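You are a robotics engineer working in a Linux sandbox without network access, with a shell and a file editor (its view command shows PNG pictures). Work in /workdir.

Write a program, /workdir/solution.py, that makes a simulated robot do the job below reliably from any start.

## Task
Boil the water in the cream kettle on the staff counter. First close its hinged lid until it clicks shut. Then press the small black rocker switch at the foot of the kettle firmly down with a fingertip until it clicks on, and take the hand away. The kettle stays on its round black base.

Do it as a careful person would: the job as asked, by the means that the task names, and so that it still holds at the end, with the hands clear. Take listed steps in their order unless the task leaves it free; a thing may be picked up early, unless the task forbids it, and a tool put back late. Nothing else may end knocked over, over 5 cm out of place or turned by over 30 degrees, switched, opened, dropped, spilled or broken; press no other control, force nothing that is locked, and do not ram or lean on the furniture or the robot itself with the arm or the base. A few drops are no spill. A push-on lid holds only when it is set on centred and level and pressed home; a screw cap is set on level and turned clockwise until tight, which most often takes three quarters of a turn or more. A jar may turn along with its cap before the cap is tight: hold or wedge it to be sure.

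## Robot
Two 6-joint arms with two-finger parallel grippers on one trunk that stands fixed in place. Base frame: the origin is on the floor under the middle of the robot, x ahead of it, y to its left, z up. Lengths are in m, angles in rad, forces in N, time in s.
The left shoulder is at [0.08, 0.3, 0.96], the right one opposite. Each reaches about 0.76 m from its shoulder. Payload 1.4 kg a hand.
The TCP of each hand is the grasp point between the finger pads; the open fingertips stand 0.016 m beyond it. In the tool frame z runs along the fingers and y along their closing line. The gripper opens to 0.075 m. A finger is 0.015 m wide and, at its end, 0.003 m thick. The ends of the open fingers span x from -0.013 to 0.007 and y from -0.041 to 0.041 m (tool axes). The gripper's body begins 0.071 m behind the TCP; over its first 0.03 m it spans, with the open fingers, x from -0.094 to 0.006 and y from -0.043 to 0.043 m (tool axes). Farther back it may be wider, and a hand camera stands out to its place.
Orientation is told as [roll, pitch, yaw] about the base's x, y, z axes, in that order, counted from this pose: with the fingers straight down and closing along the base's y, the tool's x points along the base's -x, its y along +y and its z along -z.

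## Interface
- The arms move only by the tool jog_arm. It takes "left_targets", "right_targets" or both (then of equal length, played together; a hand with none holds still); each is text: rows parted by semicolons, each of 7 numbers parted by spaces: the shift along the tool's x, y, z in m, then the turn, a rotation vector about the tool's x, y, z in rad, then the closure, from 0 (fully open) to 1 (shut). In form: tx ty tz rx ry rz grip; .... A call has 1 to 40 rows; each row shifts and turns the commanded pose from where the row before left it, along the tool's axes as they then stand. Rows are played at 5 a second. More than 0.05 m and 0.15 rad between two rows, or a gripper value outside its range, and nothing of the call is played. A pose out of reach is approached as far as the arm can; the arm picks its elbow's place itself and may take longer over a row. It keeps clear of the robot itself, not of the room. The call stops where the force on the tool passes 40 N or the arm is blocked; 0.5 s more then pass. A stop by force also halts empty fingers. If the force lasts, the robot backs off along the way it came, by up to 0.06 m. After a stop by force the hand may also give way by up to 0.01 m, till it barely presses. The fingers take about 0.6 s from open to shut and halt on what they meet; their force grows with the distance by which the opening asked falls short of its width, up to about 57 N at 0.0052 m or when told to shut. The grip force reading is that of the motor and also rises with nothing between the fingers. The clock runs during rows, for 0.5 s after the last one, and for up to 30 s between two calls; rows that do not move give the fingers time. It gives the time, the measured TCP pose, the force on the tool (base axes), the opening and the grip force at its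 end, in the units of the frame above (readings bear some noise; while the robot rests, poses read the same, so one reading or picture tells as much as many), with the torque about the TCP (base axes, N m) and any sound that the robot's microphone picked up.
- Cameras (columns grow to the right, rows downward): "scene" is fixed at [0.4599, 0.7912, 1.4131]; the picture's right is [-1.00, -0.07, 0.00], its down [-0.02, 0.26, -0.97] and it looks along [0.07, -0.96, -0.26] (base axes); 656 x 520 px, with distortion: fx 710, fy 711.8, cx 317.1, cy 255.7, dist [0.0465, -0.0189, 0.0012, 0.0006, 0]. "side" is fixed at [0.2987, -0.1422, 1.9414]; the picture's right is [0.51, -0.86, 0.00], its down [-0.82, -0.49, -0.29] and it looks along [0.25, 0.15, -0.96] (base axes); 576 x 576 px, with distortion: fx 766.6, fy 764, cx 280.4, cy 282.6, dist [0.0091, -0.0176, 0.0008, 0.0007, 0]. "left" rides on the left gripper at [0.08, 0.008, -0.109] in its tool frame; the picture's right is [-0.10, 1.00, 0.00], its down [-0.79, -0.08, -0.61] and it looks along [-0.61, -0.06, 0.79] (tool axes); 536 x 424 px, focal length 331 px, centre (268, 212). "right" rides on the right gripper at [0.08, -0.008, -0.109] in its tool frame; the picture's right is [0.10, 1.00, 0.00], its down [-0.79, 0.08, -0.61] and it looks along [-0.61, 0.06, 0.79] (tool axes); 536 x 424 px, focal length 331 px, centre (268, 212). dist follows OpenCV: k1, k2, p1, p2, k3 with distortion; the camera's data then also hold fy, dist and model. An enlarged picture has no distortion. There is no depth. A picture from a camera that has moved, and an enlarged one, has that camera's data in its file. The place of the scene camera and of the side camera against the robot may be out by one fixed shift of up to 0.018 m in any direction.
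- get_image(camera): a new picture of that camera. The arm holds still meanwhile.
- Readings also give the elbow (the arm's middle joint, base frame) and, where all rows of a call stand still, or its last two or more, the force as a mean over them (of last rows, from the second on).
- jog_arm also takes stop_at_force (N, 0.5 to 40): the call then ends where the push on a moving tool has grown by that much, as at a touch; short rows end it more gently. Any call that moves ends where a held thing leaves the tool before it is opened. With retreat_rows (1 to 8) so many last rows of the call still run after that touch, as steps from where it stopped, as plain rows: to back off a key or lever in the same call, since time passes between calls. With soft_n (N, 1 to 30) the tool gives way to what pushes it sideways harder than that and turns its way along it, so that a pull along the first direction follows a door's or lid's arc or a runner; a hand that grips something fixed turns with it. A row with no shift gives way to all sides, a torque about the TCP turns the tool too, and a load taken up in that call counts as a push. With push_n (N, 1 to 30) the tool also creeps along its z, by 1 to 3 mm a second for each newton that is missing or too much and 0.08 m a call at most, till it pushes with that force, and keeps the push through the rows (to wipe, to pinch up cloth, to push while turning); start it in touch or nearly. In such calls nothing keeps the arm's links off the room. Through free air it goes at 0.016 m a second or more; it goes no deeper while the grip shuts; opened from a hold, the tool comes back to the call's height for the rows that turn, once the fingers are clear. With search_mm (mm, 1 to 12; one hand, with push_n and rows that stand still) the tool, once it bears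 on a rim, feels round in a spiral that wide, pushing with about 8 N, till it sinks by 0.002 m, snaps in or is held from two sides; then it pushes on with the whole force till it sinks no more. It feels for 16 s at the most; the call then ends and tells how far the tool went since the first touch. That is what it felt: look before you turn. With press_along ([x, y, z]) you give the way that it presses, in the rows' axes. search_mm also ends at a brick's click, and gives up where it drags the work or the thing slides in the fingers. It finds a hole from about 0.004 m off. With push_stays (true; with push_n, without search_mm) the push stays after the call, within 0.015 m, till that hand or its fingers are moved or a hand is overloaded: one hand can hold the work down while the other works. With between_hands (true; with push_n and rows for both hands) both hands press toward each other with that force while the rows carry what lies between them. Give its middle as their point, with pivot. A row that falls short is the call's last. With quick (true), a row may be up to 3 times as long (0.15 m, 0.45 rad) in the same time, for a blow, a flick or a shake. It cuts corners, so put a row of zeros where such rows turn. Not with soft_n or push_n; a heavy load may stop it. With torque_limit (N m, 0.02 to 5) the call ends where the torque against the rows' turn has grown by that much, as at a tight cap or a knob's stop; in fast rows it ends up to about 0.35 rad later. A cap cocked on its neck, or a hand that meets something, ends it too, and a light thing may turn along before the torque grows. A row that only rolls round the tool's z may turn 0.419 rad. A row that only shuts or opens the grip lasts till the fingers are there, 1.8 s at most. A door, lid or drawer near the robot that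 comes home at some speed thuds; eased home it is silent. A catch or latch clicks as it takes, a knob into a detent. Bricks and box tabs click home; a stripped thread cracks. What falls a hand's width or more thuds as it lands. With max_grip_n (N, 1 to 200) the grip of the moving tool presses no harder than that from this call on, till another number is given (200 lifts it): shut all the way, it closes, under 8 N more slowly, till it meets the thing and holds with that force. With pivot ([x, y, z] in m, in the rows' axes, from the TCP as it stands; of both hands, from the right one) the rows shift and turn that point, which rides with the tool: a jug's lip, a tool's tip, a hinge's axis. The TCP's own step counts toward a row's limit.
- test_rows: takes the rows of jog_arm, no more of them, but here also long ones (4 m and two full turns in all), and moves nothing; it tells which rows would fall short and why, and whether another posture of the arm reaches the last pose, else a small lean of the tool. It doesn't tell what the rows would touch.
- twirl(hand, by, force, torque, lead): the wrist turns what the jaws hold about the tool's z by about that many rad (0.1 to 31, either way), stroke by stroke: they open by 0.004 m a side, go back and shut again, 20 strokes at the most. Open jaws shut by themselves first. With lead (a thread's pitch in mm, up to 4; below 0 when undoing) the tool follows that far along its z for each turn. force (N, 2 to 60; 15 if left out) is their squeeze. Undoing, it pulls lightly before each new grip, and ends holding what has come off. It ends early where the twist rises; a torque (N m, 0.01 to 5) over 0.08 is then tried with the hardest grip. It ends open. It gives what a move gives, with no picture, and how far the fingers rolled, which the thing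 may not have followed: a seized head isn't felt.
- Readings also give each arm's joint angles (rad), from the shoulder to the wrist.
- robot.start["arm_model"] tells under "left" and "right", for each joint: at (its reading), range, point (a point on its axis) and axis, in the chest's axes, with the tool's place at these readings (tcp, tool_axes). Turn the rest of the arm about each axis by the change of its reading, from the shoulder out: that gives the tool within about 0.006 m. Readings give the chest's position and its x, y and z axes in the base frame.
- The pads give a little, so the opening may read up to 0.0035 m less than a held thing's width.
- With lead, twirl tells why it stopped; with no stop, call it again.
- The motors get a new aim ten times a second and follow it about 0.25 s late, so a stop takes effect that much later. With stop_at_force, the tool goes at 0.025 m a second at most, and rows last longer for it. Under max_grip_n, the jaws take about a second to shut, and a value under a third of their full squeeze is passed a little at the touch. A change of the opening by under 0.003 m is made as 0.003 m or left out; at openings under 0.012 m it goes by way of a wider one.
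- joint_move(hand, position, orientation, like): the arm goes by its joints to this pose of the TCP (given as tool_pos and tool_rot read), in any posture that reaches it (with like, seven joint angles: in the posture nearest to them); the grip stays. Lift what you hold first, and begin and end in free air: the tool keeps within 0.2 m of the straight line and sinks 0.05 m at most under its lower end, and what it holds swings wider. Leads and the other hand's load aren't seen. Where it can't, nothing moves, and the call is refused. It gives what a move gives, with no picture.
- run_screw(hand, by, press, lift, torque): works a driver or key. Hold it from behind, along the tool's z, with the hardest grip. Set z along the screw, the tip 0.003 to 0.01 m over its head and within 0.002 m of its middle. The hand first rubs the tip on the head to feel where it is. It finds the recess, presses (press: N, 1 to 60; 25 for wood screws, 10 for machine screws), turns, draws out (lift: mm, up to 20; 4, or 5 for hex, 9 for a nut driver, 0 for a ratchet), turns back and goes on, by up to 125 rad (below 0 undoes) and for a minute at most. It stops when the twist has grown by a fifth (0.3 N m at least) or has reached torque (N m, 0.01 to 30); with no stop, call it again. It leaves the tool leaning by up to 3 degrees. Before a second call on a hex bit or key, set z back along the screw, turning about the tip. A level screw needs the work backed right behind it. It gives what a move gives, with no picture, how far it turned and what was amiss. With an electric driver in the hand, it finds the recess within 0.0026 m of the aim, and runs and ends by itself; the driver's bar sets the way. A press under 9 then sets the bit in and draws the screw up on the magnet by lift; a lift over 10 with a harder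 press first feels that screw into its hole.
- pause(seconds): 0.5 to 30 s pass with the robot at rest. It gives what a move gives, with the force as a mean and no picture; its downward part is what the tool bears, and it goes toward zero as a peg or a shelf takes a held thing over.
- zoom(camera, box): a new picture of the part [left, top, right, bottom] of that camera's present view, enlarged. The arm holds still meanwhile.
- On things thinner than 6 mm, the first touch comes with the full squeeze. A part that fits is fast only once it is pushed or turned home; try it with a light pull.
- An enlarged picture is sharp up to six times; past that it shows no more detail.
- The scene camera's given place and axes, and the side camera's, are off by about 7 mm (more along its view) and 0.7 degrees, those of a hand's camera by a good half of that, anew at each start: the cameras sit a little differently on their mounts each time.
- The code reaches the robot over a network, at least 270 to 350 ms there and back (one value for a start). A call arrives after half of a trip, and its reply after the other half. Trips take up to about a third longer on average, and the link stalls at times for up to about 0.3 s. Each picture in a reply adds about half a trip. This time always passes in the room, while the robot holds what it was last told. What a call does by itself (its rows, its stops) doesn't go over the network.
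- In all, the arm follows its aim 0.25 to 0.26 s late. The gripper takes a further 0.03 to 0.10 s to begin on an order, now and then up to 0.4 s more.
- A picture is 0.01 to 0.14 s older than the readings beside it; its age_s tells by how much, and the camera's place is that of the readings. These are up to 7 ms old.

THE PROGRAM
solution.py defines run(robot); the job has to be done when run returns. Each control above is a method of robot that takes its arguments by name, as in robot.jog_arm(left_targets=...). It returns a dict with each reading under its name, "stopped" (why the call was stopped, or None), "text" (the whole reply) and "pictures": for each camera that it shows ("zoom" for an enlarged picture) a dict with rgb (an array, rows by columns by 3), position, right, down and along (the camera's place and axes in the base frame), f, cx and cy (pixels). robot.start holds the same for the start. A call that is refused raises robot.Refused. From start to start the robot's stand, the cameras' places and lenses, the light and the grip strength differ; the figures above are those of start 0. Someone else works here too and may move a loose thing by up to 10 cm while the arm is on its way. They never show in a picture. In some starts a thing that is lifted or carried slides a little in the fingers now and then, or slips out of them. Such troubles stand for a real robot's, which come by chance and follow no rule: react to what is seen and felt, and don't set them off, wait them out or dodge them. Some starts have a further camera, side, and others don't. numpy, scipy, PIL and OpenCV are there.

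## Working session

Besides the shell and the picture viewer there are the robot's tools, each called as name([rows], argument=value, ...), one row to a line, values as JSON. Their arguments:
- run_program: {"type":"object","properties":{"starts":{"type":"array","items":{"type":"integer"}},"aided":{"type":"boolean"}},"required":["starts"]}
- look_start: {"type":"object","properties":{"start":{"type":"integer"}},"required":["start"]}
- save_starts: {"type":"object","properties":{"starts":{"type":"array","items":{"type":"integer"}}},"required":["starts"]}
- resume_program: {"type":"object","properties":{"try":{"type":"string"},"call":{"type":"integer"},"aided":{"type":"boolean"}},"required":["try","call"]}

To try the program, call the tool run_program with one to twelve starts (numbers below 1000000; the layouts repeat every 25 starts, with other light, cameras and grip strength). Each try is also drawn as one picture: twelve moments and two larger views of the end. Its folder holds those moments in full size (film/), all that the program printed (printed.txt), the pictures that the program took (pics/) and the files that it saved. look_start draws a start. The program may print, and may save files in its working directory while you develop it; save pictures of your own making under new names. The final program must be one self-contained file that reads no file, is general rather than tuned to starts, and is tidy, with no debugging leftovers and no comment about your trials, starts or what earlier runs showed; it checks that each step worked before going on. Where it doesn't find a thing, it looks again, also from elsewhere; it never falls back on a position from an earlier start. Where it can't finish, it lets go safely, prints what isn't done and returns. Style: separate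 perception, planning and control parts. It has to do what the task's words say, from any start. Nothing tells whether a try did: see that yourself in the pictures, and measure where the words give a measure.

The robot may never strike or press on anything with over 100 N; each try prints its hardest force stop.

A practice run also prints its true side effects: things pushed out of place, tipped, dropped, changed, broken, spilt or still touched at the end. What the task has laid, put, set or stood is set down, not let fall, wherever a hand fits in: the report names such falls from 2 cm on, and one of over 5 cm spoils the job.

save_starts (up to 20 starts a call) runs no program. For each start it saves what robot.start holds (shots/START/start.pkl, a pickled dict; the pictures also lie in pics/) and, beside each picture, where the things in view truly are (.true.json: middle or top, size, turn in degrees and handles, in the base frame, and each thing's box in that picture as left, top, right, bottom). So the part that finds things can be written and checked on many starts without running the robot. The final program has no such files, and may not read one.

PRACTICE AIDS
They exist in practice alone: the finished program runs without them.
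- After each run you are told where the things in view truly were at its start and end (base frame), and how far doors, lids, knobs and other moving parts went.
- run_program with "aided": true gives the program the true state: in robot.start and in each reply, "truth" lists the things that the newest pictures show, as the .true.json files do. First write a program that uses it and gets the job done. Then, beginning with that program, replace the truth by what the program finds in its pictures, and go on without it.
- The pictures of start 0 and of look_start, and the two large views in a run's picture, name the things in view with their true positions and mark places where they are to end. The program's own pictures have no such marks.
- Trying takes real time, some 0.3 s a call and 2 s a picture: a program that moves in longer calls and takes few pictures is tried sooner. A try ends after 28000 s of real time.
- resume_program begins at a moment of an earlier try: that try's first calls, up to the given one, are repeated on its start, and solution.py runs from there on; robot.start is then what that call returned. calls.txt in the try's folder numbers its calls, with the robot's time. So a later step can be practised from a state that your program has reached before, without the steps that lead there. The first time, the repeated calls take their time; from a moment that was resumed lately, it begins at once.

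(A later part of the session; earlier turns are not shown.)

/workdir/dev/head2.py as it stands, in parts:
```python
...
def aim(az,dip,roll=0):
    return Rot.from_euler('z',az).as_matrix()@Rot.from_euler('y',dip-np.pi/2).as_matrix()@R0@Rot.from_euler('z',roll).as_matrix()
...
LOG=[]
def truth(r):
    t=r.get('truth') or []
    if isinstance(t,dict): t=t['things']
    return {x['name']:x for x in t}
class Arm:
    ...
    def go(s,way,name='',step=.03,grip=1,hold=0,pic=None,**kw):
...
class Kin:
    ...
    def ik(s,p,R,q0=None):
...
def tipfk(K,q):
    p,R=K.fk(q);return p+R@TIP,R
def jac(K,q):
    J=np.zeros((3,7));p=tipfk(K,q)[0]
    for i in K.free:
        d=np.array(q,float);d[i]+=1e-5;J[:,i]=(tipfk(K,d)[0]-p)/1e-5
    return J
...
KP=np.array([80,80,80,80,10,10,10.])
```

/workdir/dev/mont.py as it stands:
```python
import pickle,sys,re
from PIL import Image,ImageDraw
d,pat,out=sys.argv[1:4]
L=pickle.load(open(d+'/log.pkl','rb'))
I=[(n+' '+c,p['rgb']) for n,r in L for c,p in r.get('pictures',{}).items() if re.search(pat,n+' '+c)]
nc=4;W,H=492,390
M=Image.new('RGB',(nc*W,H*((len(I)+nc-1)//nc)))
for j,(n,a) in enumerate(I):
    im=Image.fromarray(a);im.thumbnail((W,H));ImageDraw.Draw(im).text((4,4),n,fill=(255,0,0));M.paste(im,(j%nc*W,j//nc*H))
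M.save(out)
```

```bash
cd /workdir; cat dev/head2.py > solution.py; cat >> solution.py <<'E'
def proj(c,p):
    d=np.array(p)-c['position']; z=d@c['along']
    return c['cx']+c['f']*(d@c['right'])/z, c['cy']+c['f']*(d@c['down'])/z, z
def run(robot):
    T=truth(robot.start);b=np.array(T['kettle base']['centre']);H=np.array(T['kettle lid']['pivot'])
    LOG.append(('start',robot.start))
    A=Arm(robot,'right');B=Arm(robot,'left');K=Kin(robot.start['arm_model']['right'],np.array(robot.start['chest position']))
    def zoom(name,cam,p,h):
        c=[r for n,r in LOG if cam in r['pictures']][-1]['pictures'][cam]
        u,v,z=proj(c,p); w=c['f']*h/z;Hh,W=c['rgb'].shape[:2]
        LOG.append((name+' '+cam,robot.zoom(camera=cam,box=[int(max(0,u-w)),int(max(0,v-w)),int(min(W,u+w)),int(min(Hh,v+w))])))
    def view(sy,d,z,dip):
        az=np.arctan2(b[1]-sy,b[0]-.06);return (np.array([b[0]-d*np.cos(az),b[1]-d*np.sin(az),.86+z]),aim(az,np.radians(dip)))
    B.go([view(.3,.28,.21,62)],'watch',pic=['left'],grip=0)
    zoom('open','left',b+[0,0,.14],.17)
    A.go([view(-.3,.28,.27,62)],'view',pic=['right'],grip=0)
    A.go([view(-.3,.28,.27,62)],'viewshut',pic=['right'])
    az=np.arctan2(b[1]+.3,b[0]-.06)+.05
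    R=aim(az,np.radians(6))
    def lid(a,r=.085,n=.008,x=-.02):
        a=np.radians(a);return H+[x,r*np.cos(a)-n*np.sin(a),r*np.sin(a)+n*np.cos(a)]
    def ramp(name,forces):
        q0=np.array(A.r['right_joint angles']);qc,e=K.ik(A.p,A.R,q0);J=jac(K,q0)
        for F in forces:
            q=qc+J.T@F/KP
            r=A.go([tipfk(K,q)],name+'%.1f'%-F[2],step=.008)
            if 'click' in r['text'] or r['stopped']: break
        LOG.append((name+'down pic',robot.get_image(camera='left')))
        A.go([tipfk(K,qc+J.T@F*f/KP) for f in np.linspace(1,0,5)[1:]],'release',step=.02)
    A.go([([.54,b[1]-.17,1.16],R)],'pre',pic=['right'])
    A.go([(lid(82,.09,.05),R)],'behind',pic=['right'])
    A.go([(lid(a),R) for a in (80,70,60)],'arc',step=.006)
    A.go([(lid(0,r=.09,n=.05),R)],'over',step=.01,pic=['right','left'])
    zoom('ajar','left',b+[0,0,.18],.11)
    A.go([(lid(0,r=.09,n=.005),R)],'touch',step=.005)
    ramp('lid',[np.array([0,0,-f]) for f in range(4,31,2)])
    A.go([(lid(0,n=.05),R)],'up',pic=['right','left'])
    zoom('shut','left',b+[0,0,.18],.11)
    S=np.array(T['kettle switch']['handles'][0])
    az=np.arctan2(S[1]+.3,S[0]-.06);R2=aim(az,np.radians(48));u=np.array([np.cos(az),np.sin(az),0])
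    A.go([(lid(0,n=.05)-.13*u,R),(S-.06*u+[0,0,.10],R2)],'presw',pic=['right','left'])
    zoom('off','left',b+[-.04,-.02,.04],.11)
    A.go([(S+[0,0,.03],R2)],'hover',step=.015,pic=['right'])
    A.go([(S+[0,0,.0],R2)],'touch',step=.005,pic=['right'])
    ramp('sw',[u*min(.65*f,4)+[0,0,-f] for f in np.arange(1.5,14,1.5)])
    A.go([(S+[0,0,.03],R2)],'lifted',step=.015,pic=['right'])
    A.go([(S-.08*u+[0,0,.1],R2),view(-.3,.28,.27,62)],'away',pic=['right','left'])
    zoom('on','left',b+[-.04,-.02,.04],.11)
    zoom('on','scene',b+[0,0,.1],.17)
    if 'side' in robot.start['pictures']: zoom('on','side',b+[0,0,.1],.17)
    pickle.dump(LOG,open('log.pkl','wb'))
E
python3 -c "
import pickle,glob,numpy as np
from PIL import Image
for h in('left','right'):
    A=np.array([np.asarray(Image.open(f).convert('L')) for f in sorted(glob.glob(f'shots/*/pics/000_{h}.png'))])
    A=A/np.median(A[:,:150],axis=(1,2))[:,None,None]
    Image.fromarray(np.clip(np.stack([A[1],A[2],A[3]],-1)*150,0,255).astype('uint8')).save(f'pics/f_{h}.png')
    T=[]
    for a in A:
        m=a<.5; o=[]
        for x0,x1 in((140,240),(310,410)):
            ys,xs=np.nonzero(m[130:215,x0:x1]); k=ys<ys.min()+3; o+=[xs[k].mean()+x0,ys.min()+130]
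        T.append(o)
    print(h,np.percentile(T,[5,25,50,75,95],axis=0).round())
"
```

```text
left [[175. 170. 310. 130.]
 [177. 176. 328. 144.]
 [181. 180. 356. 160.]
 [184. 185. 362. 167.]
 [191. 191. 368. 176.]]
right [[168. 155. 347. 172.]
 [175. 163. 352. 178.]
 [179. 165. 357. 180.]
 [182. 167. 360. 182.]
 [189. 175. 366. 189.]]
```

run_program(starts=[1,2,3,4,5,6], aided=true)

```text
start 1: the program ran to its end; ended at 88 s after 63 calls; force stops 0; side effects: none; picture: runs/006_start1/film.png
truly, at the start (base frame, m): kettle lid middle [0.691, -0.003, 1.132], turned to 81.8 degrees (shut 0.0, open 82.0); kettle switch middle [0.593, -0.005, 0.898], turned to -0.0 degrees (shut 0.0, open 14.0); mug middle [0.72, -0.3, 0.907], turned -155.0 degrees; mug middle [0.72, -0.45, 0.907], turned -129.0 degrees; microwave timer dial middle [0.74, 0.427, 0.957], turned to 0.0 degrees (shut 0.0, open 300.0); kettle base middle [0.69, 0.05, 0.871], turned -90.0 degrees; microwave power dial middle [0.74, 0.427, 1.054], turned to 180.0 degrees (shut 0.0, open 180.0); kettle middle [0.69, 0.019, 0.974], turned -90.0 degrees
truly, at the end (base frame, m): kettle lid middle [0.697, 0.0, 1.132], turned to 81.8 degrees (shut 0.0, open 82.0); kettle switch middle [0.6, -0.005, 0.898], turned to 0.0 degrees (shut 0.0, open 14.0); kettle middle [0.695, 0.022, 0.974], turned -88.0 degrees; kettle base middle [0.69, 0.05, 0.871], turned -90.0 degrees; microwave power dial middle [0.74, 0.427, 1.054], turned to 180.0 degrees (shut 0.0, open 180.0); microwave timer dial middle [0.74, 0.427, 0.957], turned to 0.0 degrees (shut 0.0, open 300.0)
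truly, parts that move: kettle lid turns from 0 (shut) to 82 (open) degrees: 81.8 at the start, 81.4 to 81.8 on the way, 81.8 at the end; kettle switch turns from 0 (shut) to 14 (open) degrees: -0 at the start, -0 to 0.9 on the way, 0 at the end; microwave timer dial turns from 0 (shut) to 300 (open) degrees: 0 at the start, 0 to 0 on the way, 0 at the end; microwave power dial turns from 0 (shut) to 180 (open) degrees: 180 at the start, 180 to 180 on the way, 180 at the end
 [ 16.2 -30.   -7.1] F [-6.1, -2.6, -1.9] stop None {'stops so far': 1} lid 81.8 sw 0.0 [0.695, 0.022, 0.974] -88.0 0
touch t 65.0 cmd [ 0.589 -0.008  0.902] tip [ 0.6133 -0.0587  1.028 ] drot [ 16.1 -29.8  -7. ] F [-4.6, -2.0, 0.0] stop None {'stops so far': 1} lid 81.8 sw 0.0 [0.695, 0.022, 0.974] -88.0 0
sw1.5 t 66.7 cmd [ 0.5816 -0.0112  0.8893] tip [ 0.6168 -0.0566  1.0185] drot [ 16.6 -30.7  -7.2] F [-5.7, -2.6, -0.6] stop None {'stops so far': 1} lid None sw None None None None
sw3.0 t 68.0 cmd [ 0.5739 -0.0146  0.8769] tip [ 0.6165 -0.0564  1.0027] drot [ 16.6 -30.6  -7.4] F [-9.6, -3.5, -1.6] stop None {'stops so far': 1} lid None sw None None None None
sw4.5 t 69.2 cmd [ 0.5659 -0.0182  0.8651] tip [ 0.615  -0.0547  0.9878] drot [ 16.6 -30.5  -7.3] F [-4.2, -2.4, -1.7] stop None {'stops so far': 1} lid None sw None None None None
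sw6.0 t 70.5 cmd [ 0.5576 -0.0219  0.8536] tip [ 0.6137 -0.053   0.9744] drot [ 16.8 -30.7  -7.1] F [-5.6, -2.3, 0.5] stop None {'stops so far': 1} lid None sw None None None None
sw7.5 t 71.9 cmd [ 0.547  -0.0277  0.8416] tip [ 0.6117 -0.054   0.9583] drot [ 17.  -31.   -7.3] F [-3.0, -1.9, -0.3] stop None {'stops so far': 1} lid None sw None None None None
sw9.0 t 73.3 cmd [ 0.5358 -0.0339  0.8302] tip [ 0.6077 -0.0556  0.942 ] drot [ 16.8 -30.8  -7.3] F [-2.7, -1.6, -1.3] stop None {'stops so far': 1} lid None sw None None None None
sw10.5 t 74.8 cmd [ 0.5243 -0.0403  0.8195] tip [ 0.6026 -0.0562  0.9249] drot [ 16.6 -30.6  -7.2] F [-9.9, -3.1, -0.7] stop None {'stops so far': 1} lid None sw None None None None
sw12.0 t 76.0 cmd [ 0.5125 -0.0469  0.8097] tip [ 0.5971 -0.0586  0.9079] drot [ 16.8 -30.6  -7.2] F [-4.1, -1.4, 0.0] stop None {'stops so far': 1} lid None sw None None None None
sw13.5 t 77.2 cmd [ 0.5006 -0.0535  0.8006] tip [ 0.5919 -0.0597  0.8943] drot [ 16.7 -30.6  -7.3] F [-8.5, -4.7, -0.3] stop None {'stops so far': 1} lid None sw None None None None
release t 80.2 cmd [ 0.589 -0.008  0.902] tip [ 0.6185 -0.0553  1.0215] drot [ 16.3 -29.   -6.9] F [3.1, 1.8, 0.1] stop None {'stops so far': 1} lid None sw None None None None
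lifted t 81.6 cmd [ 0.589 -0.008  0.932] tip [ 0.6046 -0.0616  1.0519] drot [ 16.8 -30.   -6.9] F [4.6, 2.4, 0.0] stop None {'stops so far': 1} lid 81.8 sw 0.0 [0.695, 0.022, 0.974] -88.0 0
away t 85.0 cmd [ 0.4452 -0.086   1.13  ] tip [ 0.3744 -0.1583  1.1214] drot [ 16.3 -30.1  -7.2] F [-1.1, -2.1, -5.5] stop None {'stops so far': 1} lid 81.8 sw 0.0 [0.695, 0.022, 0.974] -88.0 0

start 2: the program ran to its end; ended at 70 s after 55 calls; force stops 0; side effects: none; picture: runs/006_start2/film.png
truly, at the start (base frame, m): kettle lid middle [0.691, -0.053, 1.132], turned to 81.8 degrees (shut 0.0, open 82.0); kettle switch middle [0.593, -0.055, 0.898], turned to -0.0 degrees (shut 0.0, open 14.0); mug middle [0.72, -0.35, 0.907], turned -155.0 degrees; mug middle [0.72, -0.5, 0.907], turned -129.0 degrees; kettle middle [0.69, -0.031, 0.974], turned -90.0 degrees; kettle base middle [0.69, 0.0, 0.871], turned -90.0 degrees; spoon drawer middle [0.718, 0.55, 0.718], slid to 0.0 (shut 0.0, open 0.36)
truly, at the end (base frame, m): kettle lid middle [0.691, -0.003, 1.075], turned to -0.0 degrees (shut 0.0, open 82.0); kettle switch middle [0.594, -0.055, 0.898], turned to 0.0 degrees (shut 0.0, open 14.0); kettle middle [0.69, -0.031, 0.974], turned -90.0 degrees; kettle base middle [0.69, 0.0, 0.871], turned -90.0 degrees; microwave power dial middle [0.74, 0.377, 1.054], turned to 180.0 degrees (shut 0.0, open 180.0); microwave timer dial middle [0.74, 0.377, 0.957], turned to 0.0 degrees (shut 0.0, open 300.0); mug middle [0.72, -0.35, 0.907], turned -155.0 degrees
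truly, parts that move: kettle lid turns from 0 (shut) to 82 (open) degrees: 81.8 at the start, -0 to 81.8 on the way, -0 at the end; kettle switch turns from 0 (shut) to 14 (open) degrees: -0 at the start, -0 to -0 on the way, 0 at the end; spoon drawer slides from 0 (shut) to 360 (open) mm: 0 at the start, 0 to 0 on the way, 0 at the end; microwave timer dial turns from 0 (shut) to 300 (open) degrees: 0 at the start, 0 to 0 on the way, 0 at the end; microwave power dial turns from 0 (shut) to 180 (open) degrees: 180 at the start, 180 to 180 on the way, 180 at the end
.0 [0.69, -0.031, 0.974] -90.0 0
presw t 43.3 cmd [ 0.5344 -0.083   1.002 ] tip [ 0.5203 -0.1184  0.9575] drot [-0.9  3.3 -3.5] F [-8.2, -2.5, -2.4] stop None {} lid -0.0 sw 0.0 [0.69, -0.031, 0.974] -90.0 0
hover t 46.9 cmd [ 0.589 -0.058  0.932] tip [ 0.5673 -0.099   0.884 ] drot [-1.2  4.1 -3.5] F [-6.2, -2.1, -1.3] stop None {} lid -0.0 sw 0.0 [0.69, -0.031, 0.974] -90.0 0
touch t 49.6 cmd [ 0.589 -0.058  0.902] tip [ 0.5705 -0.0975  0.8592] drot [-0.9  3.2 -3.6] F [-0.9, -0.2, 2.4] stop None {} lid -0.0 sw 0.0 [0.69, -0.031, 0.974] -90.0 0
sw1.5 t 51.1 cmd [ 0.5884 -0.0579  0.8965] tip [ 0.5705 -0.0973  0.8589] drot [-0.7  2.8 -3.6] F [-3.2, -1.1, 3.1] stop None {} lid None sw None None None None
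sw3.0 t 52.2 cmd [ 0.5878 -0.0577  0.8909] tip [ 0.5702 -0.097   0.8589] drot [-0.6  2.5 -3.5] F [-0.4, -0.6, 4.6] stop None {} lid None sw None None None None
sw4.5 t 53.2 cmd [ 0.5872 -0.0576  0.8854] tip [ 0.5701 -0.097   0.8584] drot [-0.4  2.  -3.5] F [-3.0, -2.0, 6.6] stop None {} lid None sw None None None None
sw6.0 t 54.2 cmd [ 0.5865 -0.0576  0.8799] tip [ 0.5703 -0.0973  0.8582] drot [-0.3  1.6 -3.7] F [-5.4, -2.0, 8.0] stop None {} lid None sw None None None None
sw7.5 t 55.5 cmd [ 0.5808 -0.0602  0.87  ] tip [ 0.5699 -0.0974  0.8577] drot [ 0.4  0.1 -3.7] F [-6.3, -2.0, 7.6] stop None {} lid None sw None None None None
sw9.0 t 56.7 cmd [ 0.5743 -0.0632  0.8599] tip [ 0.5695 -0.0966  0.8576] drot [ 1.  -1.6 -3.6] F [-5.9, -2.7, 11.7] stop None {} lid None sw None None None None
sw10.5 t 57.9 cmd [ 0.5676 -0.0663  0.8501] tip [ 0.5694 -0.0971  0.8567] drot [ 1.7 -3.4 -3.7] F [-6.6, -1.9, 13.9] stop None {} lid None sw None None None None
sw12.0 t 59.1 cmd [ 0.5606 -0.0695  0.8405] tip [ 0.5693 -0.0974  0.8566] drot [ 2.5 -5.1 -3.7] F [-7.1, -1.9, 13.5] stop None {} lid None sw None None None None
sw13.5 t 60.4 cmd [ 0.5535 -0.0728  0.8313] tip [ 0.5688 -0.0969  0.8561] drot [ 3.3 -6.8 -3.5] F [-8.1, -3.5, 16.7] stop None {} lid None sw None None None None
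release t 62.4 cmd [ 0.589 -0.058  0.902] tip [ 0.5704 -0.0978  0.8593] drot [-0.7  3.4 -3.5] F [0.2, 1.0, 3.9] stop None {} lid None sw None None None None
lifted t 63.9 cmd [ 0.589 -0.058  0.932] tip [ 0.5667 -0.0997  0.8681] drot [-1.4  5.1 -3.6] F [-1.3, -1.2, -3.0] stop None {} lid -0.0 sw 0.0 [0.69, -0.031, 0.974] -90.0 0
away t 67.2 cmd [ 0.4372 -0.1204  1.13  ] tip [ 0.4305 -0.1514  1.0916] drot [-0.9  3.3 -3.9] F [1.9, -1.0, 1.3] stop None {} lid -0.0 sw 0.0 [0.69, -0.031, 0.974] -90.0 0

start 3: the program ran to its end; ended at 68 s after 55 calls; force stops 0; side effects: none; picture: runs/006_start3/film.png
truly, at the start (base frame, m): kettle lid middle [0.691, -0.103, 1.132], turned to 81.8 degrees (shut 0.0, open 82.0); kettle switch middle [0.593, -0.105, 0.898], turned to -0.0 degrees (shut 0.0, open 14.0); mug middle [0.72, -0.4, 0.907], turned -155.0 degrees; microwave timer dial middle [0.74, 0.326, 0.957], turned to 0.0 degrees (shut 0.0, open 300.0); kettle middle [0.69, -0.081, 0.974], turned -90.0 degrees; kettle base middle [0.69, -0.05, 0.871], turned -90.0 degrees; microwave power dial middle [0.74, 0.326, 1.054], turned to 180.0 degrees (shut 0.0, open 180.0); mug middle [0.72, -0.55, 0.907], turned -129.0 degrees; spoon drawer middle [0.718, 0.5, 0.718], slid to 0.0 (shut 0.0, open 0.36)
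truly, at the end (base frame, m): kettle lid middle [0.691, -0.053, 1.075], turned to -0.0 degrees (shut 0.0, open 82.0); kettle switch middle [0.593, -0.105, 0.898], turned to 0.0 degrees (shut 0.0, open 14.0); kettle middle [0.69, -0.081, 0.974], turned -90.0 degrees; kettle base middle [0.69, -0.05, 0.871], turned -90.0 degrees; microwave power dial middle [0.74, 0.326, 1.054], turned to 180.0 degrees (shut 0.0, open 180.0); microwave timer dial middle [0.74, 0.326, 0.957], turned to 0.0 degrees (shut 0.0, open 300.0); mug middle [0.72, -0.4, 0.907], turned -155.0 degrees
truly, parts that move: kettle lid turns from 0 (shut) to 82 (open) degrees: 81.8 at the start, -0 to 81.8 on the way, -0 at the end; kettle switch turns from 0 (shut) to 14 (open) degrees: -0 at the start, -0 to -0 on the way, 0 at the end; microwave timer dial turns from 0 (shut) to 300 (open) degrees: 0 at the start, 0 to 0 on the way, 0 at the end; microwave power dial turns from 0 (shut) to 180 (open) degrees: 180 at the start, 180 to 180 on the way, 180 at the end; spoon drawer slides from 0 (shut) to 360 (open) mm: 0 at the start, 0 to 0 on the way, 0 at the end
sw 0.0 [0.69, -0.081, 0.974] -90.0 0
presw t 42.5 cmd [ 0.5326 -0.1285  1.002 ] tip [ 0.5234 -0.1448  0.9722] drot [-0.6  2.1 -2. ] F [-0.9, 0.2, -0.2] stop None {} lid -0.0 sw 0.0 [0.69, -0.081, 0.974] -90.0 0
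hover t 46.0 cmd [ 0.589 -0.108  0.932] tip [ 0.5759 -0.1292  0.9008] drot [-0.8  2.7 -2.3] F [-9.9, -2.7, -0.7] stop None {} lid -0.0 sw 0.0 [0.69, -0.081, 0.974] -90.0 0
touch t 48.7 cmd [ 0.589 -0.108  0.902] tip [ 0.5774 -0.1279  0.8764] drot [-0.6  1.9 -2.2] F [0.5, -0.1, 1.2] stop None {} lid -0.0 sw 0.0 [0.69, -0.081, 0.974] -90.0 0
sw1.5 t 50.1 cmd [ 0.5882 -0.1081  0.8963] tip [ 0.5763 -0.1287  0.8697] drot [-0.6  1.9 -2.3] F [-2.4, -0.7, 1.1] stop None {} lid None sw None None None None
sw3.0 t 51.1 cmd [ 0.5874 -0.1081  0.8907] tip [ 0.5751 -0.1279  0.8629] drot [-0.3  2.  -2. ] F [-5.0, -0.9, 1.1] stop None {} lid None sw None None None None
sw4.5 t 52.2 cmd [ 0.5864 -0.1082  0.8851] tip [ 0.5748 -0.1275  0.8602] drot [-0.3  1.7 -1.9] F [-2.3, -1.1, 1.5] stop None {} lid None sw None None None None
sw6.0 t 53.2 cmd [ 0.5855 -0.1084  0.8794] tip [ 0.5746 -0.1268  0.8598] drot [-0.2  1.2 -1.9] F [-0.6, 0.1, 4.4] stop None {} lid None sw None None None None
sw7.5 t 54.4 cmd [ 0.5793 -0.1106  0.8697] tip [ 0.5748 -0.1276  0.8598] drot [ 0.4 -0.5 -2. ] F [-2.9, -1.3, 4.5] stop None {} lid None sw None None None None
sw9.0 t 55.6 cmd [ 0.5722 -0.1131  0.8598] tip [ 0.5745 -0.1283  0.8593] drot [ 1.  -2.2 -2. ] F [-7.9, -2.3, 6.1] stop None {} lid None sw None None None None
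sw10.5 t 56.8 cmd [ 0.565  -0.1157  0.8502] tip [ 0.5739 -0.1269  0.8593] drot [ 1.7 -4.2 -1.9] F [3.7, -0.1, 9.2] stop None {} lid None sw None None None None
sw12.0 t 58.0 cmd [ 0.5575 -0.1184  0.8409] tip [ 0.574  -0.1279  0.8585] drot [ 2.3 -6.1 -2. ] F [-1.5, -0.9, 9.9] stop None {} lid None sw None None None None
sw13.5 t 59.2 cmd [ 0.5499 -0.1212  0.8319] tip [ 0.5736 -0.1276  0.858 ] drot [ 2.9 -7.9 -1.9] F [-3.0, -0.9, 10.7] stop None {} lid None sw None None None None
release t 61.5 cmd [ 0.589 -0.108  0.902] tip [ 0.5745 -0.1276  0.8617] drot [-0.8  3.3 -1.9] F [6.4, 1.6, -1.6] stop None {} lid None sw None None None None
lifted t 62.9 cmd [ 0.589 -0.108  0.932] tip [ 0.5759 -0.1272  0.8873] drot [-0.9  3.6 -1.9] F [-6.2, -2.0, -3.2] stop None {} lid -0.0 sw 0.0 [0.69, -0.081, 0.974] -90.0 0
away t 66.1 cmd [ 0.4297 -0.1533  1.13  ] tip [ 0.4244 -0.1661  1.1028] drot [-0.6  2.3 -2. ] F [-7.7, -2.5, -8.3] stop None {} lid -0.0 sw 0.0 [0.69, -0.081, 0.974] -90.0 0

start 4: the program ran to its end; ended at 71 s after 54 calls; force stops 0; side effects: none; picture: runs/006_start4/film.png
truly, at the start (base frame, m): kettle lid middle [0.691, -0.003, 1.132], turned to 81.8 degrees (shut 0.0, open 82.0); kettle switch middle [0.593, -0.005, 0.898], turned to -0.0 degrees (shut 0.0, open 14.0); mug middle [0.72, -0.3, 0.907], turned -155.0 degrees; mug middle [0.72, -0.45, 0.907], turned -129.0 degrees; microwave timer dial middle [0.74, 0.427, 0.957], turned to 0.0 degrees (shut 0.0, open 300.0); kettle base middle [0.69, 0.05, 0.871], turned -90.0 degrees; microwave power dial middle [0.74, 0.427, 1.054], turned to 180.0 degrees (shut 0.0, open 180.0); kettle middle [0.69, 0.019, 0.974], turned -90.0 degrees
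truly, at the end (base frame, m): kettle lid middle [0.706, 0.001, 1.132], turned to 81.8 degrees (shut 0.0, open 82.0); kettle switch middle [0.61, -0.007, 0.889], turned to 14.0 degrees (shut 0.0, open 14.0); kettle middle [0.704, 0.023, 0.974], turned -86.0 degrees; kettle base middle [0.696, 0.053, 0.871], turned -89.0 degrees; mug middle [0.72, -0.3, 0.907], turned -155.0 degrees; microwave power dial middle [0.74, 0.427, 1.054], turned to 180.0 degrees (shut 0.0, open 180.0); microwave timer dial middle [0.74, 0.427, 0.957], turned to 0.0 degrees (shut 0.0, open 300.0)
truly, parts that move: kettle lid turns from 0 (shut) to 82 (open) degrees: 81.8 at the start, 81.8 to 81.9 on the way, 81.8 at the end; kettle switch turns from 0 (shut) to 14 (open) degrees: -0 at the start, -0 to 14 on the way, 14 at the end; microwave timer dial turns from 0 (shut) to 300 (open) degrees: 0 at the start, 0 to 0 on the way, 0 at the end; microwave power dial turns from 0 (shut) to 180 (open) degrees: 180 at the start, 180 to 180 on the way, 180 at the end; radio volume knob turns from 0 (shut) to 270 (open) degrees: 0 at the start, 0 to 0 on the way, 0 at the end
 0.974] -86.0 0
presw t 42.5 cmd [ 0.5365 -0.037   1.002 ] tip [ 0.5148 -0.0894  0.942 ] drot [-1.6  4.2 -5.2] F [-2.5, -1.2, -0.5] stop None {} lid 81.8 sw 14.0 [0.704, 0.023, 0.974] -86.0 0
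hover t 46.4 cmd [ 0.589 -0.008  0.932] tip [ 0.5615 -0.0695  0.8666] drot [-1.9  5.1 -5.4] F [-10.6, -3.9, -0.7] stop None {} lid 81.8 sw 14.0 [0.704, 0.023, 0.974] -86.0 0
touch t 49.2 cmd [ 0.589 -0.008  0.902] tip [ 0.5659 -0.0676  0.8542] drot [-1.2  3.9 -5.5] F [1.4, 1.3, 8.5] stop None {} lid 81.8 sw 14.0 [0.704, 0.023, 0.974] -86.0 0
sw1.5 t 50.9 cmd [ 0.5885 -0.0077  0.8963] tip [ 0.5654 -0.067   0.8541] drot [-1.1  3.5 -5.5] F [-0.5, -1.3, 10.1] stop None {} lid None sw None None None None
sw3.0 t 52.0 cmd [ 0.5879 -0.0073  0.8905] tip [ 0.5654 -0.0662  0.8539] drot [-1.   2.9 -5.5] F [-10.0, -4.1, 10.7] stop None {} lid None sw None None None None
sw4.5 t 53.1 cmd [ 0.5873 -0.0071  0.8848] tip [ 0.5656 -0.067   0.8536] drot [-0.8  2.5 -5.6] F [-10.5, -4.5, 9.7] stop None {} lid None sw None None None None
sw6.0 t 54.2 cmd [ 0.5866 -0.0068  0.879 ] tip [ 0.5654 -0.0664  0.8537] drot [-0.6  2.  -5.7] F [-5.9, -1.8, 14.4] stop None {} lid None sw None None None None
sw7.5 t 55.5 cmd [ 0.5813 -0.0097  0.8689] tip [ 0.5653 -0.0668  0.8531] drot [ 0.3  0.4 -5.6] F [-12.9, -5.7, 13.6] stop None {} lid None sw None None None None
sw9.0 t 56.8 cmd [ 0.5752 -0.0131  0.8585] tip [ 0.565  -0.0668  0.8528] drot [ 1.  -1.3 -5.7] F [-10.6, -5.0, 14.5] stop None {} lid None sw None None None None
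sw10.5 t 58.3 cmd [ 0.5689 -0.0166  0.8483] tip [ 0.5646 -0.0665  0.8529] drot [ 1.9 -3.  -5.6] F [-8.0, -4.2, 17.6] stop None {} lid None sw None None None None
sw12.0 t 59.5 cmd [ 0.5624 -0.0202  0.8385] tip [ 0.5644 -0.0666  0.8525] drot [ 2.7 -4.7 -5.6] F [-9.0, -4.5, 18.1] stop None {} lid None sw None None None None
sw13.5 t 60.8 cmd [ 0.5557 -0.0239  0.829 ] tip [ 0.5641 -0.0667  0.8518] drot [ 3.2 -6.1 -5.6] F [-11.8, -6.1, 20.0] stop None {} lid None sw None None None None
release t 63.2 cmd [ 0.589 -0.008  0.902] tip [ 0.5659 -0.0674  0.8546] drot [-1.   3.7 -5.4] F [-3.6, -1.5, 6.6] stop None {} lid None sw None None None None
lifted t 64.7 cmd [ 0.589 -0.008  0.932] tip [ 0.566  -0.0671  0.8671] drot [-1.5  4.7 -5.4] F [-8.9, -4.2, -2.1] stop None {} lid 81.8 sw 14.0 [0.704, 0.023, 0.974] -86.0 0
away t 68.1 cmd [ 0.4452 -0.086   1.13  ] tip [ 0.4332 -0.1299  1.0778] drot [-1.6  4.6 -5.3] F [-5.2, -4.5, -6.0] stop None {} lid 81.8 sw 14.0 [0.704, 0.023, 0.974] -86.0 0

start 5: the program ran to its end; ended at 80 s after 57 calls; force stops 0; side effects: none; picture: runs/006_start5/film.png
truly, at the start (base frame, m): kettle lid middle [0.691, -0.053, 1.132], turned to 81.8 degrees (shut 0.0, open 82.0); kettle switch middle [0.593, -0.055, 0.898], turned to -0.0 degrees (shut 0.0, open 14.0); mug middle [0.72, -0.35, 0.907], turned -155.0 degrees; microwave timer dial middle [0.74, 0.377, 0.957], turned to 0.0 degrees (shut 0.0, open 300.0); mug middle [0.72, -0.5, 0.907], turned -129.0 degrees; microwave power dial middle [0.74, 0.377, 1.054], turned to 180.0 degrees (shut 0.0, open 180.0); kettle middle [0.69, -0.031, 0.974], turned -90.0 degrees; kettle base middle [0.69, 0.0, 0.871], turned -90.0 degrees; spoon drawer middle [0.718,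 0.55, 0.718], slid to 0.0 (shut 0.0, open 0.36)
truly, at the end (base frame, m): kettle lid middle [0.7, 0.0, 1.078], turned to 2.9 degrees (shut 0.0, open 82.0); kettle switch middle [0.61, -0.065, 0.898], turned to 0.0 degrees (shut 0.0, open 14.0); kettle middle [0.703, -0.028, 0.974], turned -82.0 degrees; kettle base middle [0.693, 0.001, 0.871], turned -88.0 degrees; microwave power dial middle [0.74, 0.377, 1.054], turned to 180.0 degrees (shut 0.0, open 180.0); microwave timer dial middle [0.74, 0.377, 0.957], turned to 0.0 degrees (shut 0.0, open 300.0)
truly, parts that move: kettle lid turns from 0 (shut) to 82 (open) degrees: 81.8 at the start, 2.9 to 81.8 on the way, 2.9 at the end; kettle switch turns from 0 (shut) to 14 (open) degrees: -0 at the start, -0 to -0 on the way, 0 at the end; microwave timer dial turns from 0 (shut) to 300 (open) degrees: 0 at the start, 0 to 0 on the way, 0 at the end; microwave power dial turns from 0 (shut) to 180 (open) degrees: 180 at the start, 180 to 180 on the way, 180 at the end; spoon drawer slides from 0 (shut) to 360 (open) mm: 0 at the start, 0 to 0 on the way, 0 at the end; radio volume knob turns from 0 (shut) to 270 (open) degrees: 0 at the start, 0 to 0 on the way, 0 at the end
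rot [ 13.8 -34.5  -9.9] F [-6.2, -1.9, -2.4] stop None {'stops so far': 1} lid 2.9 sw 0.0 [0.703, -0.028, 0.974] -82.0 0
touch t 56.0 cmd [ 0.589 -0.058  0.902] tip [ 0.6478 -0.1007  1.06  ] drot [ 13.4 -33.5  -9.9] F [-3.8, -2.2, -0.7] stop None {'stops so far': 1} lid 2.9 sw 0.0 [0.703, -0.028, 0.974] -82.0 0
sw1.5 t 57.9 cmd [ 0.5807 -0.0607  0.8888] tip [ 0.6506 -0.0986  1.049 ] drot [ 13.8 -34.6  -9.8] F [0.2, 1.0, 0.6] stop None {'stops so far': 1} lid None sw None None None None
sw3.0 t 59.3 cmd [ 0.572  -0.0635  0.876 ] tip [ 0.6499 -0.0963  1.0328] drot [ 13.7 -34.   -9.5] F [-2.5, -1.9, 2.4] stop None {'stops so far': 1} lid None sw None None None None
sw4.5 t 60.6 cmd [ 0.5629 -0.0665  0.8638] tip [ 0.6498 -0.0964  1.0177] drot [ 13.6 -34.3  -9.7] F [-6.2, -1.2, -1.8] stop None {'stops so far': 1} lid None sw None None None None
sw6.0 t 62.0 cmd [ 0.5536 -0.0697  0.852 ] tip [ 0.6486 -0.0948  1.0035] drot [ 13.9 -34.3  -9.4] F [-0.2, 0.5, 0.6] stop None {'stops so far': 1} lid None sw None None None None
sw7.5 t 63.4 cmd [ 0.5421 -0.0748  0.8401] tip [ 0.6458 -0.0949  0.9861] drot [ 13.6 -34.2  -9.7] F [-5.7, -2.0, -2.2] stop None {'stops so far': 1} lid None sw None None None None
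sw9.0 t 64.9 cmd [ 0.53   -0.0803  0.8289] tip [ 0.6422 -0.0956  0.9687] drot [ 13.5 -34.3  -9.6] F [-3.7, -0.6, -0.2] stop None {'stops so far': 1} lid None sw None None None None
sw10.5 t 66.4 cmd [ 0.5176 -0.086   0.8185] tip [ 0.6376 -0.0967  0.9532] drot [ 13.6 -34.3  -9.6] F [-7.9, -2.4, -1.6] stop None {'stops so far': 1} lid None sw None None None None
sw12.0 t 67.8 cmd [ 0.5049 -0.0917  0.809 ] tip [ 0.6332 -0.0978  0.9379] drot [ 13.8 -34.6  -9.6] F [-0.1, -0.7, 0.0] stop None {'stops so far': 1} lid None sw None None None None
sw13.5 t 69.1 cmd [ 0.492  -0.0976  0.8003] tip [ 0.6271 -0.0983  0.9235] drot [ 13.7 -34.6  -9.5] F [-8.4, -2.4, -1.6] stop None {'stops so far': 1} lid None sw None None None None
release t 72.2 cmd [ 0.589 -0.058  0.902] tip [ 0.6519 -0.0972  1.0541] drot [ 13.6 -32.5  -9.5] F [4.5, 1.3, -0.6] stop None {'stops so far': 1} lid None sw None None None None
lifted t 73.7 cmd [ 0.589 -0.058  0.932] tip [ 0.638  -0.1025  1.0828] drot [ 14.  -33.5  -9.5] F [5.5, 2.6, 0.0] stop None {'stops so far': 1} lid 2.9 sw 0.0 [0.703, -0.028, 0.974] -82.0 0
away t 77.1 cmd [ 0.4372 -0.1204  1.13  ] tip [ 0.3938 -0.1662  1.145 ] drot [ 13.5 -33.3  -9.6] F [-3.6, -2.0, -6.1] stop None {'stops so far': 1} lid 2.9 sw 0.0 [0.703, -0.028, 0.974] -82.0 0

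start 6: the program ran to its end; ended at 60 s after 47 calls; force stops 0; side effects: none; picture: runs/006_start6/film.png
truly, at the start (base frame, m): kettle lid middle [0.691, -0.103, 1.132], turned to 81.8 degrees (shut 0.0, open 82.0); kettle switch middle [0.593, -0.105, 0.898], turned to -0.0 degrees (shut 0.0, open 14.0); microwave timer dial middle [0.74, 0.326, 0.957], turned to 0.0 degrees (shut 0.0, open 300.0); kettle middle [0.69, -0.081, 0.974], turned -90.0 degrees; kettle base middle [0.69, -0.05, 0.871], turned -90.0 degrees; microwave power dial middle [0.74, 0.326, 1.054], turned to 180.0 degrees (shut 0.0, open 180.0); spoon drawer middle [0.718, 0.5, 0.718], slid to 0.0 (shut 0.0, open 0.36)
truly, at the end (base frame, m): kettle lid middle [0.691, -0.053, 1.075], turned to -0.0 degrees (shut 0.0, open 82.0); kettle switch middle [0.595, -0.105, 0.889], turned to 14.0 degrees (shut 0.0, open 14.0); kettle middle [0.69, -0.081, 0.974], turned -90.0 degrees; kettle base middle [0.69, -0.05, 0.871], turned -90.0 degrees; microwave power dial middle [0.74, 0.326, 1.054], turned to 180.0 degrees (shut 0.0, open 180.0); microwave timer dial middle [0.74, 0.326, 0.957], turned to 0.0 degrees (shut 0.0, open 300.0); mug middle [0.72, -0.4, 0.907], turned -155.0 degrees
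truly, parts that move: kettle lid turns from 0 (shut) to 82 (open) degrees: 81.8 at the start, -0 to 81.8 on the way, -0 at the end; kettle switch turns from 0 (shut) to 14 (open) degrees: -0 at the start, -0 to 14 on the way, 14 at the end; microwave timer dial turns from 0 (shut) to 300 (open) degrees: 0 at the start, 0 to 0 on the way, 0 at the end; microwave power dial turns from 0 (shut) to 180 (open) degrees: 180 at the start, 180 to 180 on the way, 180 at the end; spoon drawer slides from 0 (shut) to 360 (open) mm: 0 at the start, 0 to 0 on the way, 0 at the end
  -0.022  1.08 ] tip [ 0.6718 -0.0403  1.0825] drot [ 1.4 -2.2 -1.7] F [0.7, -0.1, 3.2] stop None {} lid None sw None None None None
lid4.0 t 26.4 cmd [ 0.6612 -0.026   1.0222] tip [ 0.6713 -0.0389  1.0795] drot [  5.3 -11.   -1.5] F [-5.7, -4.2, 4.2] stop None {} lid None sw None None None None
lid6.0 t 28.0 cmd [ 0.6544 -0.0291  0.9943] tip [ 0.6706 -0.0383  1.0775] drot [  7.1 -14.7  -1.6] F [-4.1, -1.9, 7.5] stop None {} lid None sw None None None None
lid8.0 t 29.6 cmd [ 0.6461 -0.0329  0.9671] tip [ 0.6701 -0.0379  1.0754] drot [  8.8 -18.4  -1.4] F [-3.8, -2.2, 9.6] stop None {} lid None sw None None None None
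lid10.0 t 31.2 cmd [ 0.6363 -0.0374  0.9409] tip [ 0.6694 -0.0367  1.0739] drot [ 10.6 -22.3  -1.2] F [-5.4, -1.8, 11.1] stop None {} lid None sw None None None None
lid12.0 t 33.1 cmd [ 0.6252 -0.0424  0.9157] tip [ 0.669  -0.0356  1.0702] drot [ 12.3 -26.   -1.3] F [-4.8, -2.2, 12.8] stop None {'heard': 'click'} lid None sw None None None None
release t 36.7 cmd [ 0.67  -0.022  1.08 ] tip [ 0.6704 -0.0365  1.0792] drot [ 2.  -2.7 -1.2] F [2.0, 1.4, 2.3] stop None {} lid None sw None None None None
up t 38.0 cmd [ 0.67  -0.027  1.125] tip [ 0.667  -0.0407  1.0838] drot [-0.6  2.9 -1.5] F [2.6, 0.9, -0.9] stop None {} lid -0.0 sw 0.0 [0.69, -0.081, 0.974] -90.0 0
presw t 42.8 cmd [ 0.5326 -0.1285  1.002 ] tip [ 0.5226 -0.143   0.9746] drot [-0.6  2.  -1.8] F [-9.4, -1.9, -3.7] stop None {} lid -0.0 sw 0.0 [0.69, -0.081, 0.974] -90.0 0
hover t 46.3 cmd [ 0.589 -0.108  0.932] tip [ 0.5737 -0.1251  0.9016] drot [-0.7  2.7 -1.8] F [-8.0, -2.4, -0.7] stop None {} lid -0.0 sw 0.0 [0.69, -0.081, 0.974] -90.0 0
touch t 49.0 cmd [ 0.589 -0.108  0.902] tip [ 0.5786 -0.1243  0.8874] drot [-0.2  1.2 -1.9] F [-0.2, 0.7, 4.4] stop None {} lid -0.0 sw 3.6 [0.69, -0.081, 0.974] -90.0 0
sw1.5 t 50.5 cmd [ 0.588  -0.1082  0.8961] tip [ 0.5761 -0.1251  0.8717] drot [-0.5  1.9 -1.8] F [-6.2, -1.6, -0.2] stop None {'heard': 'click'} lid None sw None None None None
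release t 52.5 cmd [ 0.589 -0.108  0.902] tip [ 0.5769 -0.1248  0.8723] drot [-0.6  2.1 -1.8] F [-0.8, -0.2, -0.9] stop None {} lid None sw None None None None
lifted t 53.9 cmd [ 0.589 -0.108  0.932] tip [ 0.5753 -0.1251  0.8882] drot [-1.2  3.5 -1.9] F [-1.1, -0.1, -2.8] stop None {} lid -0.0 sw 14.0 [0.69, -0.081, 0.974] -90.0 0
away t 57.4 cmd [ 0.4297 -0.1533  1.13  ] tip [ 0.4241 -0.1665  1.1066] drot [-0.5  1.7 -1.9] F [-7.1, -3.1, -8.7] stop None {} lid -0.0 sw 14.0 [0.69, -0.081, 0.974] -90.0 0
```

```bash
cd /workdir; for s in 1 4 6; do head -6 runs/006_start$s/printed.txt | cut -c1-420; echo; done; grep -h "stop [^N]" runs/006_start*/printed.txt | cut -c1-500; grep -h "click" runs/006_start*/printed.txt | cut -c1-200;  python3 dev/mont.py runs/006_start6 'watch|open|view|ajar|shut|off|on |over' pics/a.png
```

```text
watch t 2.5 cmd [0.4297 0.1533 1.07  ] tip [0.43   0.1539 1.0697] drot [-0.3  0.2  0.3] F [-6.2, 2.1, -5.4] stop None {} lid 81.8 sw -0.0 [0.69, 0.019, 0.974] -90.0 0
view t 6.3 cmd [ 0.4452 -0.086   1.13  ] tip [ 0.4343 -0.1288  1.0795] drot [-0.8  5.1 -5.6] F [-6.0, -2.4, -5.3] stop None {'right hand out of reach, approached as far as the arm can': 'row 10 (row 10: joint 4 at its end (1 is at the shoulder); short by 0.011 m and 0.017 rad)'} lid 81.8 sw -0.0 [0.69, 0.019, 0.974] -90.0 0
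viewshut t 8.2 cmd [ 0.4452 -0.086   1.13  ] tip [ 0.435  -0.1284  1.0797] drot [-0.8  4.9 -5.6] F [-0.7, -0.5, -0.4] stop None {'left_mean force': [-3.39, 1.76, -3.44], 'right_mean force': [0.78, -0.06, 0.9]} lid 81.8 sw -0.0 [0.69, 0.019, 0.974] -90.0 0
pre t 11.3 cmd [ 0.54 -0.12  1.16] tip [ 0.5297 -0.1711  1.0978] drot [-1.8  5.6 -5.6] F [6.5, 1.0, 2.6] stop None {} lid 81.8 sw -0.0 [0.69, 0.019, 0.974] -90.0 0
behind t 13.7 cmd [ 0.67   -0.049   1.1711] tip [ 0.6628 -0.1138  1.1005] drot [-1.5  4.7 -5.3] F [-9.6, -3.0, -3.8] stop None {} lid 81.8 sw -0.0 [0.69, 0.019, 0.974] -90.0 0
arc t 17.8 cmd [0.67   0.0236 1.1526] tip [ 0.6672 -0.0435  1.0776] drot [-1.7  5.5 -5.2] F [-6.1, -2.2, -2.8] stop None {} lid None sw None None None None

watch t 2.7 cmd [0.4297 0.1533 1.07  ] tip [0.4304 0.1556 1.0729] drot [-0.5 -0.   0.2] F [-7.6, 3.2, -5.7] stop None {} lid 81.8 sw -0.0 [0.69, 0.019, 0.974] -90.0 0
view t 6.9 cmd [ 0.4452 -0.086   1.13  ] tip [ 0.4364 -0.1275  1.0799] drot [-0.9  4.9 -5.5] F [-0.5, -1.2, 0.4] stop None {'right hand out of reach, approached as far as the arm can': 'row 10 (row 10: joint 4 at its end (1 is at the shoulder); short by 0.011 m and 0.017 rad)'} lid 81.8 sw -0.0 [0.69, 0.019, 0.974] -90.0 0
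viewshut t 8.9 cmd [ 0.4452 -0.086   1.13  ] tip [ 0.4364 -0.1281  1.0773] drot [-1.2  5.1 -5.6] F [1.6, -1.3, 0.0] stop None {'left_mean force': [-3.94, 1.79, -3.95], 'right_mean force': [0.76, -0.01, 0.75]} lid 81.8 sw -0.0 [0.69, 0.019, 0.974] -90.0 0
pre t 12.1 cmd [ 0.54 -0.12  1.16] tip [ 0.5279 -0.169   1.0944] drot [-2.   5.8 -5.6] F [0.8, 0.9, 0.3] stop None {} lid 81.8 sw -0.0 [0.69, 0.019, 0.974] -90.0 0
behind t 14.6 cmd [ 0.67   -0.049   1.1711] tip [ 0.6619 -0.1153  1.1022] drot [-1.6  4.6 -5.4] F [-10.8, -3.1, -4.3] stop None {} lid 81.8 sw -0.0 [0.69, 0.019, 0.974] -90.0 0
arc t 18.8 cmd [0.67   0.0236 1.1526] tip [ 0.6653 -0.0424  1.0774] drot [-1.9  5.3 -5.3] F [-4.1, -2.2, -0.9] stop None {} lid None sw None None None None

watch t 2.7 cmd [0.4452 0.086  1.07  ] tip [0.4447 0.0845 1.0729] drot [-0.3 -0.1  0.4] F [-8.2, 4.8, -7.0] stop None {} lid 81.8 sw -0.0 [0.69, -0.081, 0.974] -90.0 0
view t 6.4 cmd [ 0.4297 -0.1533  1.13  ] tip [ 0.4206 -0.1672  1.1073] drot [-0.1  2.2 -1.8] F [-3.9, -2.1, -4.7] stop None {'right hand out of reach, approached as far as the arm can': 'row 10 (row 10: joint 4 at its end (1 is at the shoulder); short by 0.027 m and 0.052 rad)'} lid 81.8 sw -0.0 [0.69, -0.081, 0.974] -90.0 0
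viewshut t 8.3 cmd [ 0.4297 -0.1533  1.13  ] tip [ 0.4209 -0.1671  1.1074] drot [-0.2  2.  -1.8] F [1.9, 0.1, 1.3] stop None {'left_mean force': [-5.39, 3.33, -4.79], 'right_mean force': [-1.13, -1.18, -1.41]} lid 81.8 sw -0.0 [0.69, -0.081, 0.974] -90.0 0
pre t 11.3 cmd [ 0.54 -0.22  1.16] tip [ 0.536  -0.2354  1.1297] drot [-0.6  2.5 -2. ] F [4.6, 0.8, 3.1] stop None {} lid 81.8 sw -0.0 [0.69, -0.081, 0.974] -90.0 0
behind t 13.6 cmd [ 0.67   -0.149   1.1711] tip [ 0.6632 -0.1723  1.1399] drot [-0.5  1.7 -1.6] F [-9.1, -1.9, -4.7] stop None {} lid 81.8 sw -0.0 [0.69, -0.081, 0.974] -90.0 0
arc t 17.6 cmd [ 0.67   -0.0764  1.1526] tip [ 0.6658 -0.0997  1.1208] drot [-0.7  2.3 -1.8] F [-5.4, -2.6, -0.9] stop None {} lid None sw None None None None

lid28.0 t 47.1 cmd [ 0.5153 -0.0171  0.7466] tip [ 0.6469 -0.0119  0.8874] drot [ 18.8 -35.   -7.7] F [-9.4, -3.9, 1.2] stop stopped in row 4 (right hand): the arm was blocked (hand on something outside); the commanded pose is now the measured one {'stops so far': 1, 'stopped in row 4 (right hand)': 'the arm was blocked (hand on something outside); the commanded pose is now the measured one'} lid None sw None None None None
lid16.0 t 39.0 cmd [ 0.6024 -0.008   0.8645] tip [ 0.688  -0.0563  1.0559] drot [ 13.6 -35.7 -10.8] F [-14.6, -8.8, -0.6] stop stopped in row 4 (right hand): the arm was blocked (hand on something outside); the commanded pose is now the measured one {'stops so far': 1, 'stopped in row 4 (right hand)': 'the arm was blocked (hand on something outside); the commanded pose is now the measured one'} lid None sw None None None None
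lid12.0 t 33.6 cmd [0.6271 0.0049 0.9115] tip [ 0.6778 -0.0148  1.0699] drot [ 14.4 -27.5  -4.5] F [-3.5, -1.8, 15.6] stop None {'heard': 'click'} lid None sw None None None None
lid12.0 t 33.0 cmd [ 0.6249 -0.0425  0.9153] tip [ 0.6706 -0.0347  1.0727] drot [ 12.9 -26.4  -0.9] F [-2.5, 0.7, 14.8] stop None {'heard': 'click'} lid None sw None None None None
lid10.0 t 33.2 cmd [0.6407 0.06   0.9353] tip [ 0.6385 -0.0042  0.8823] drot [ 0.1  1.  -6.2] F [-0.2, -0.4, 1.5] stop None {'heard': 'click'} lid None sw None None None None
lid12.0 t 33.1 cmd [ 0.6252 -0.0424  0.9157] tip [ 0.669  -0.0356  1.0702] drot [ 12.3 -26.   -1.3] F [-4.8, -2.2, 12.8] stop None {'heard': 'click'} lid None sw None None None None
sw1.5 t 50.5 cmd [ 0.588  -0.1082  0.8961] tip [ 0.5761 -0.1251  0.8717] drot [-0.5  1.9 -1.8] F [-6.2, -1.6, -0.2] stop None {'heard': 'click'} lid None sw None None None None
```

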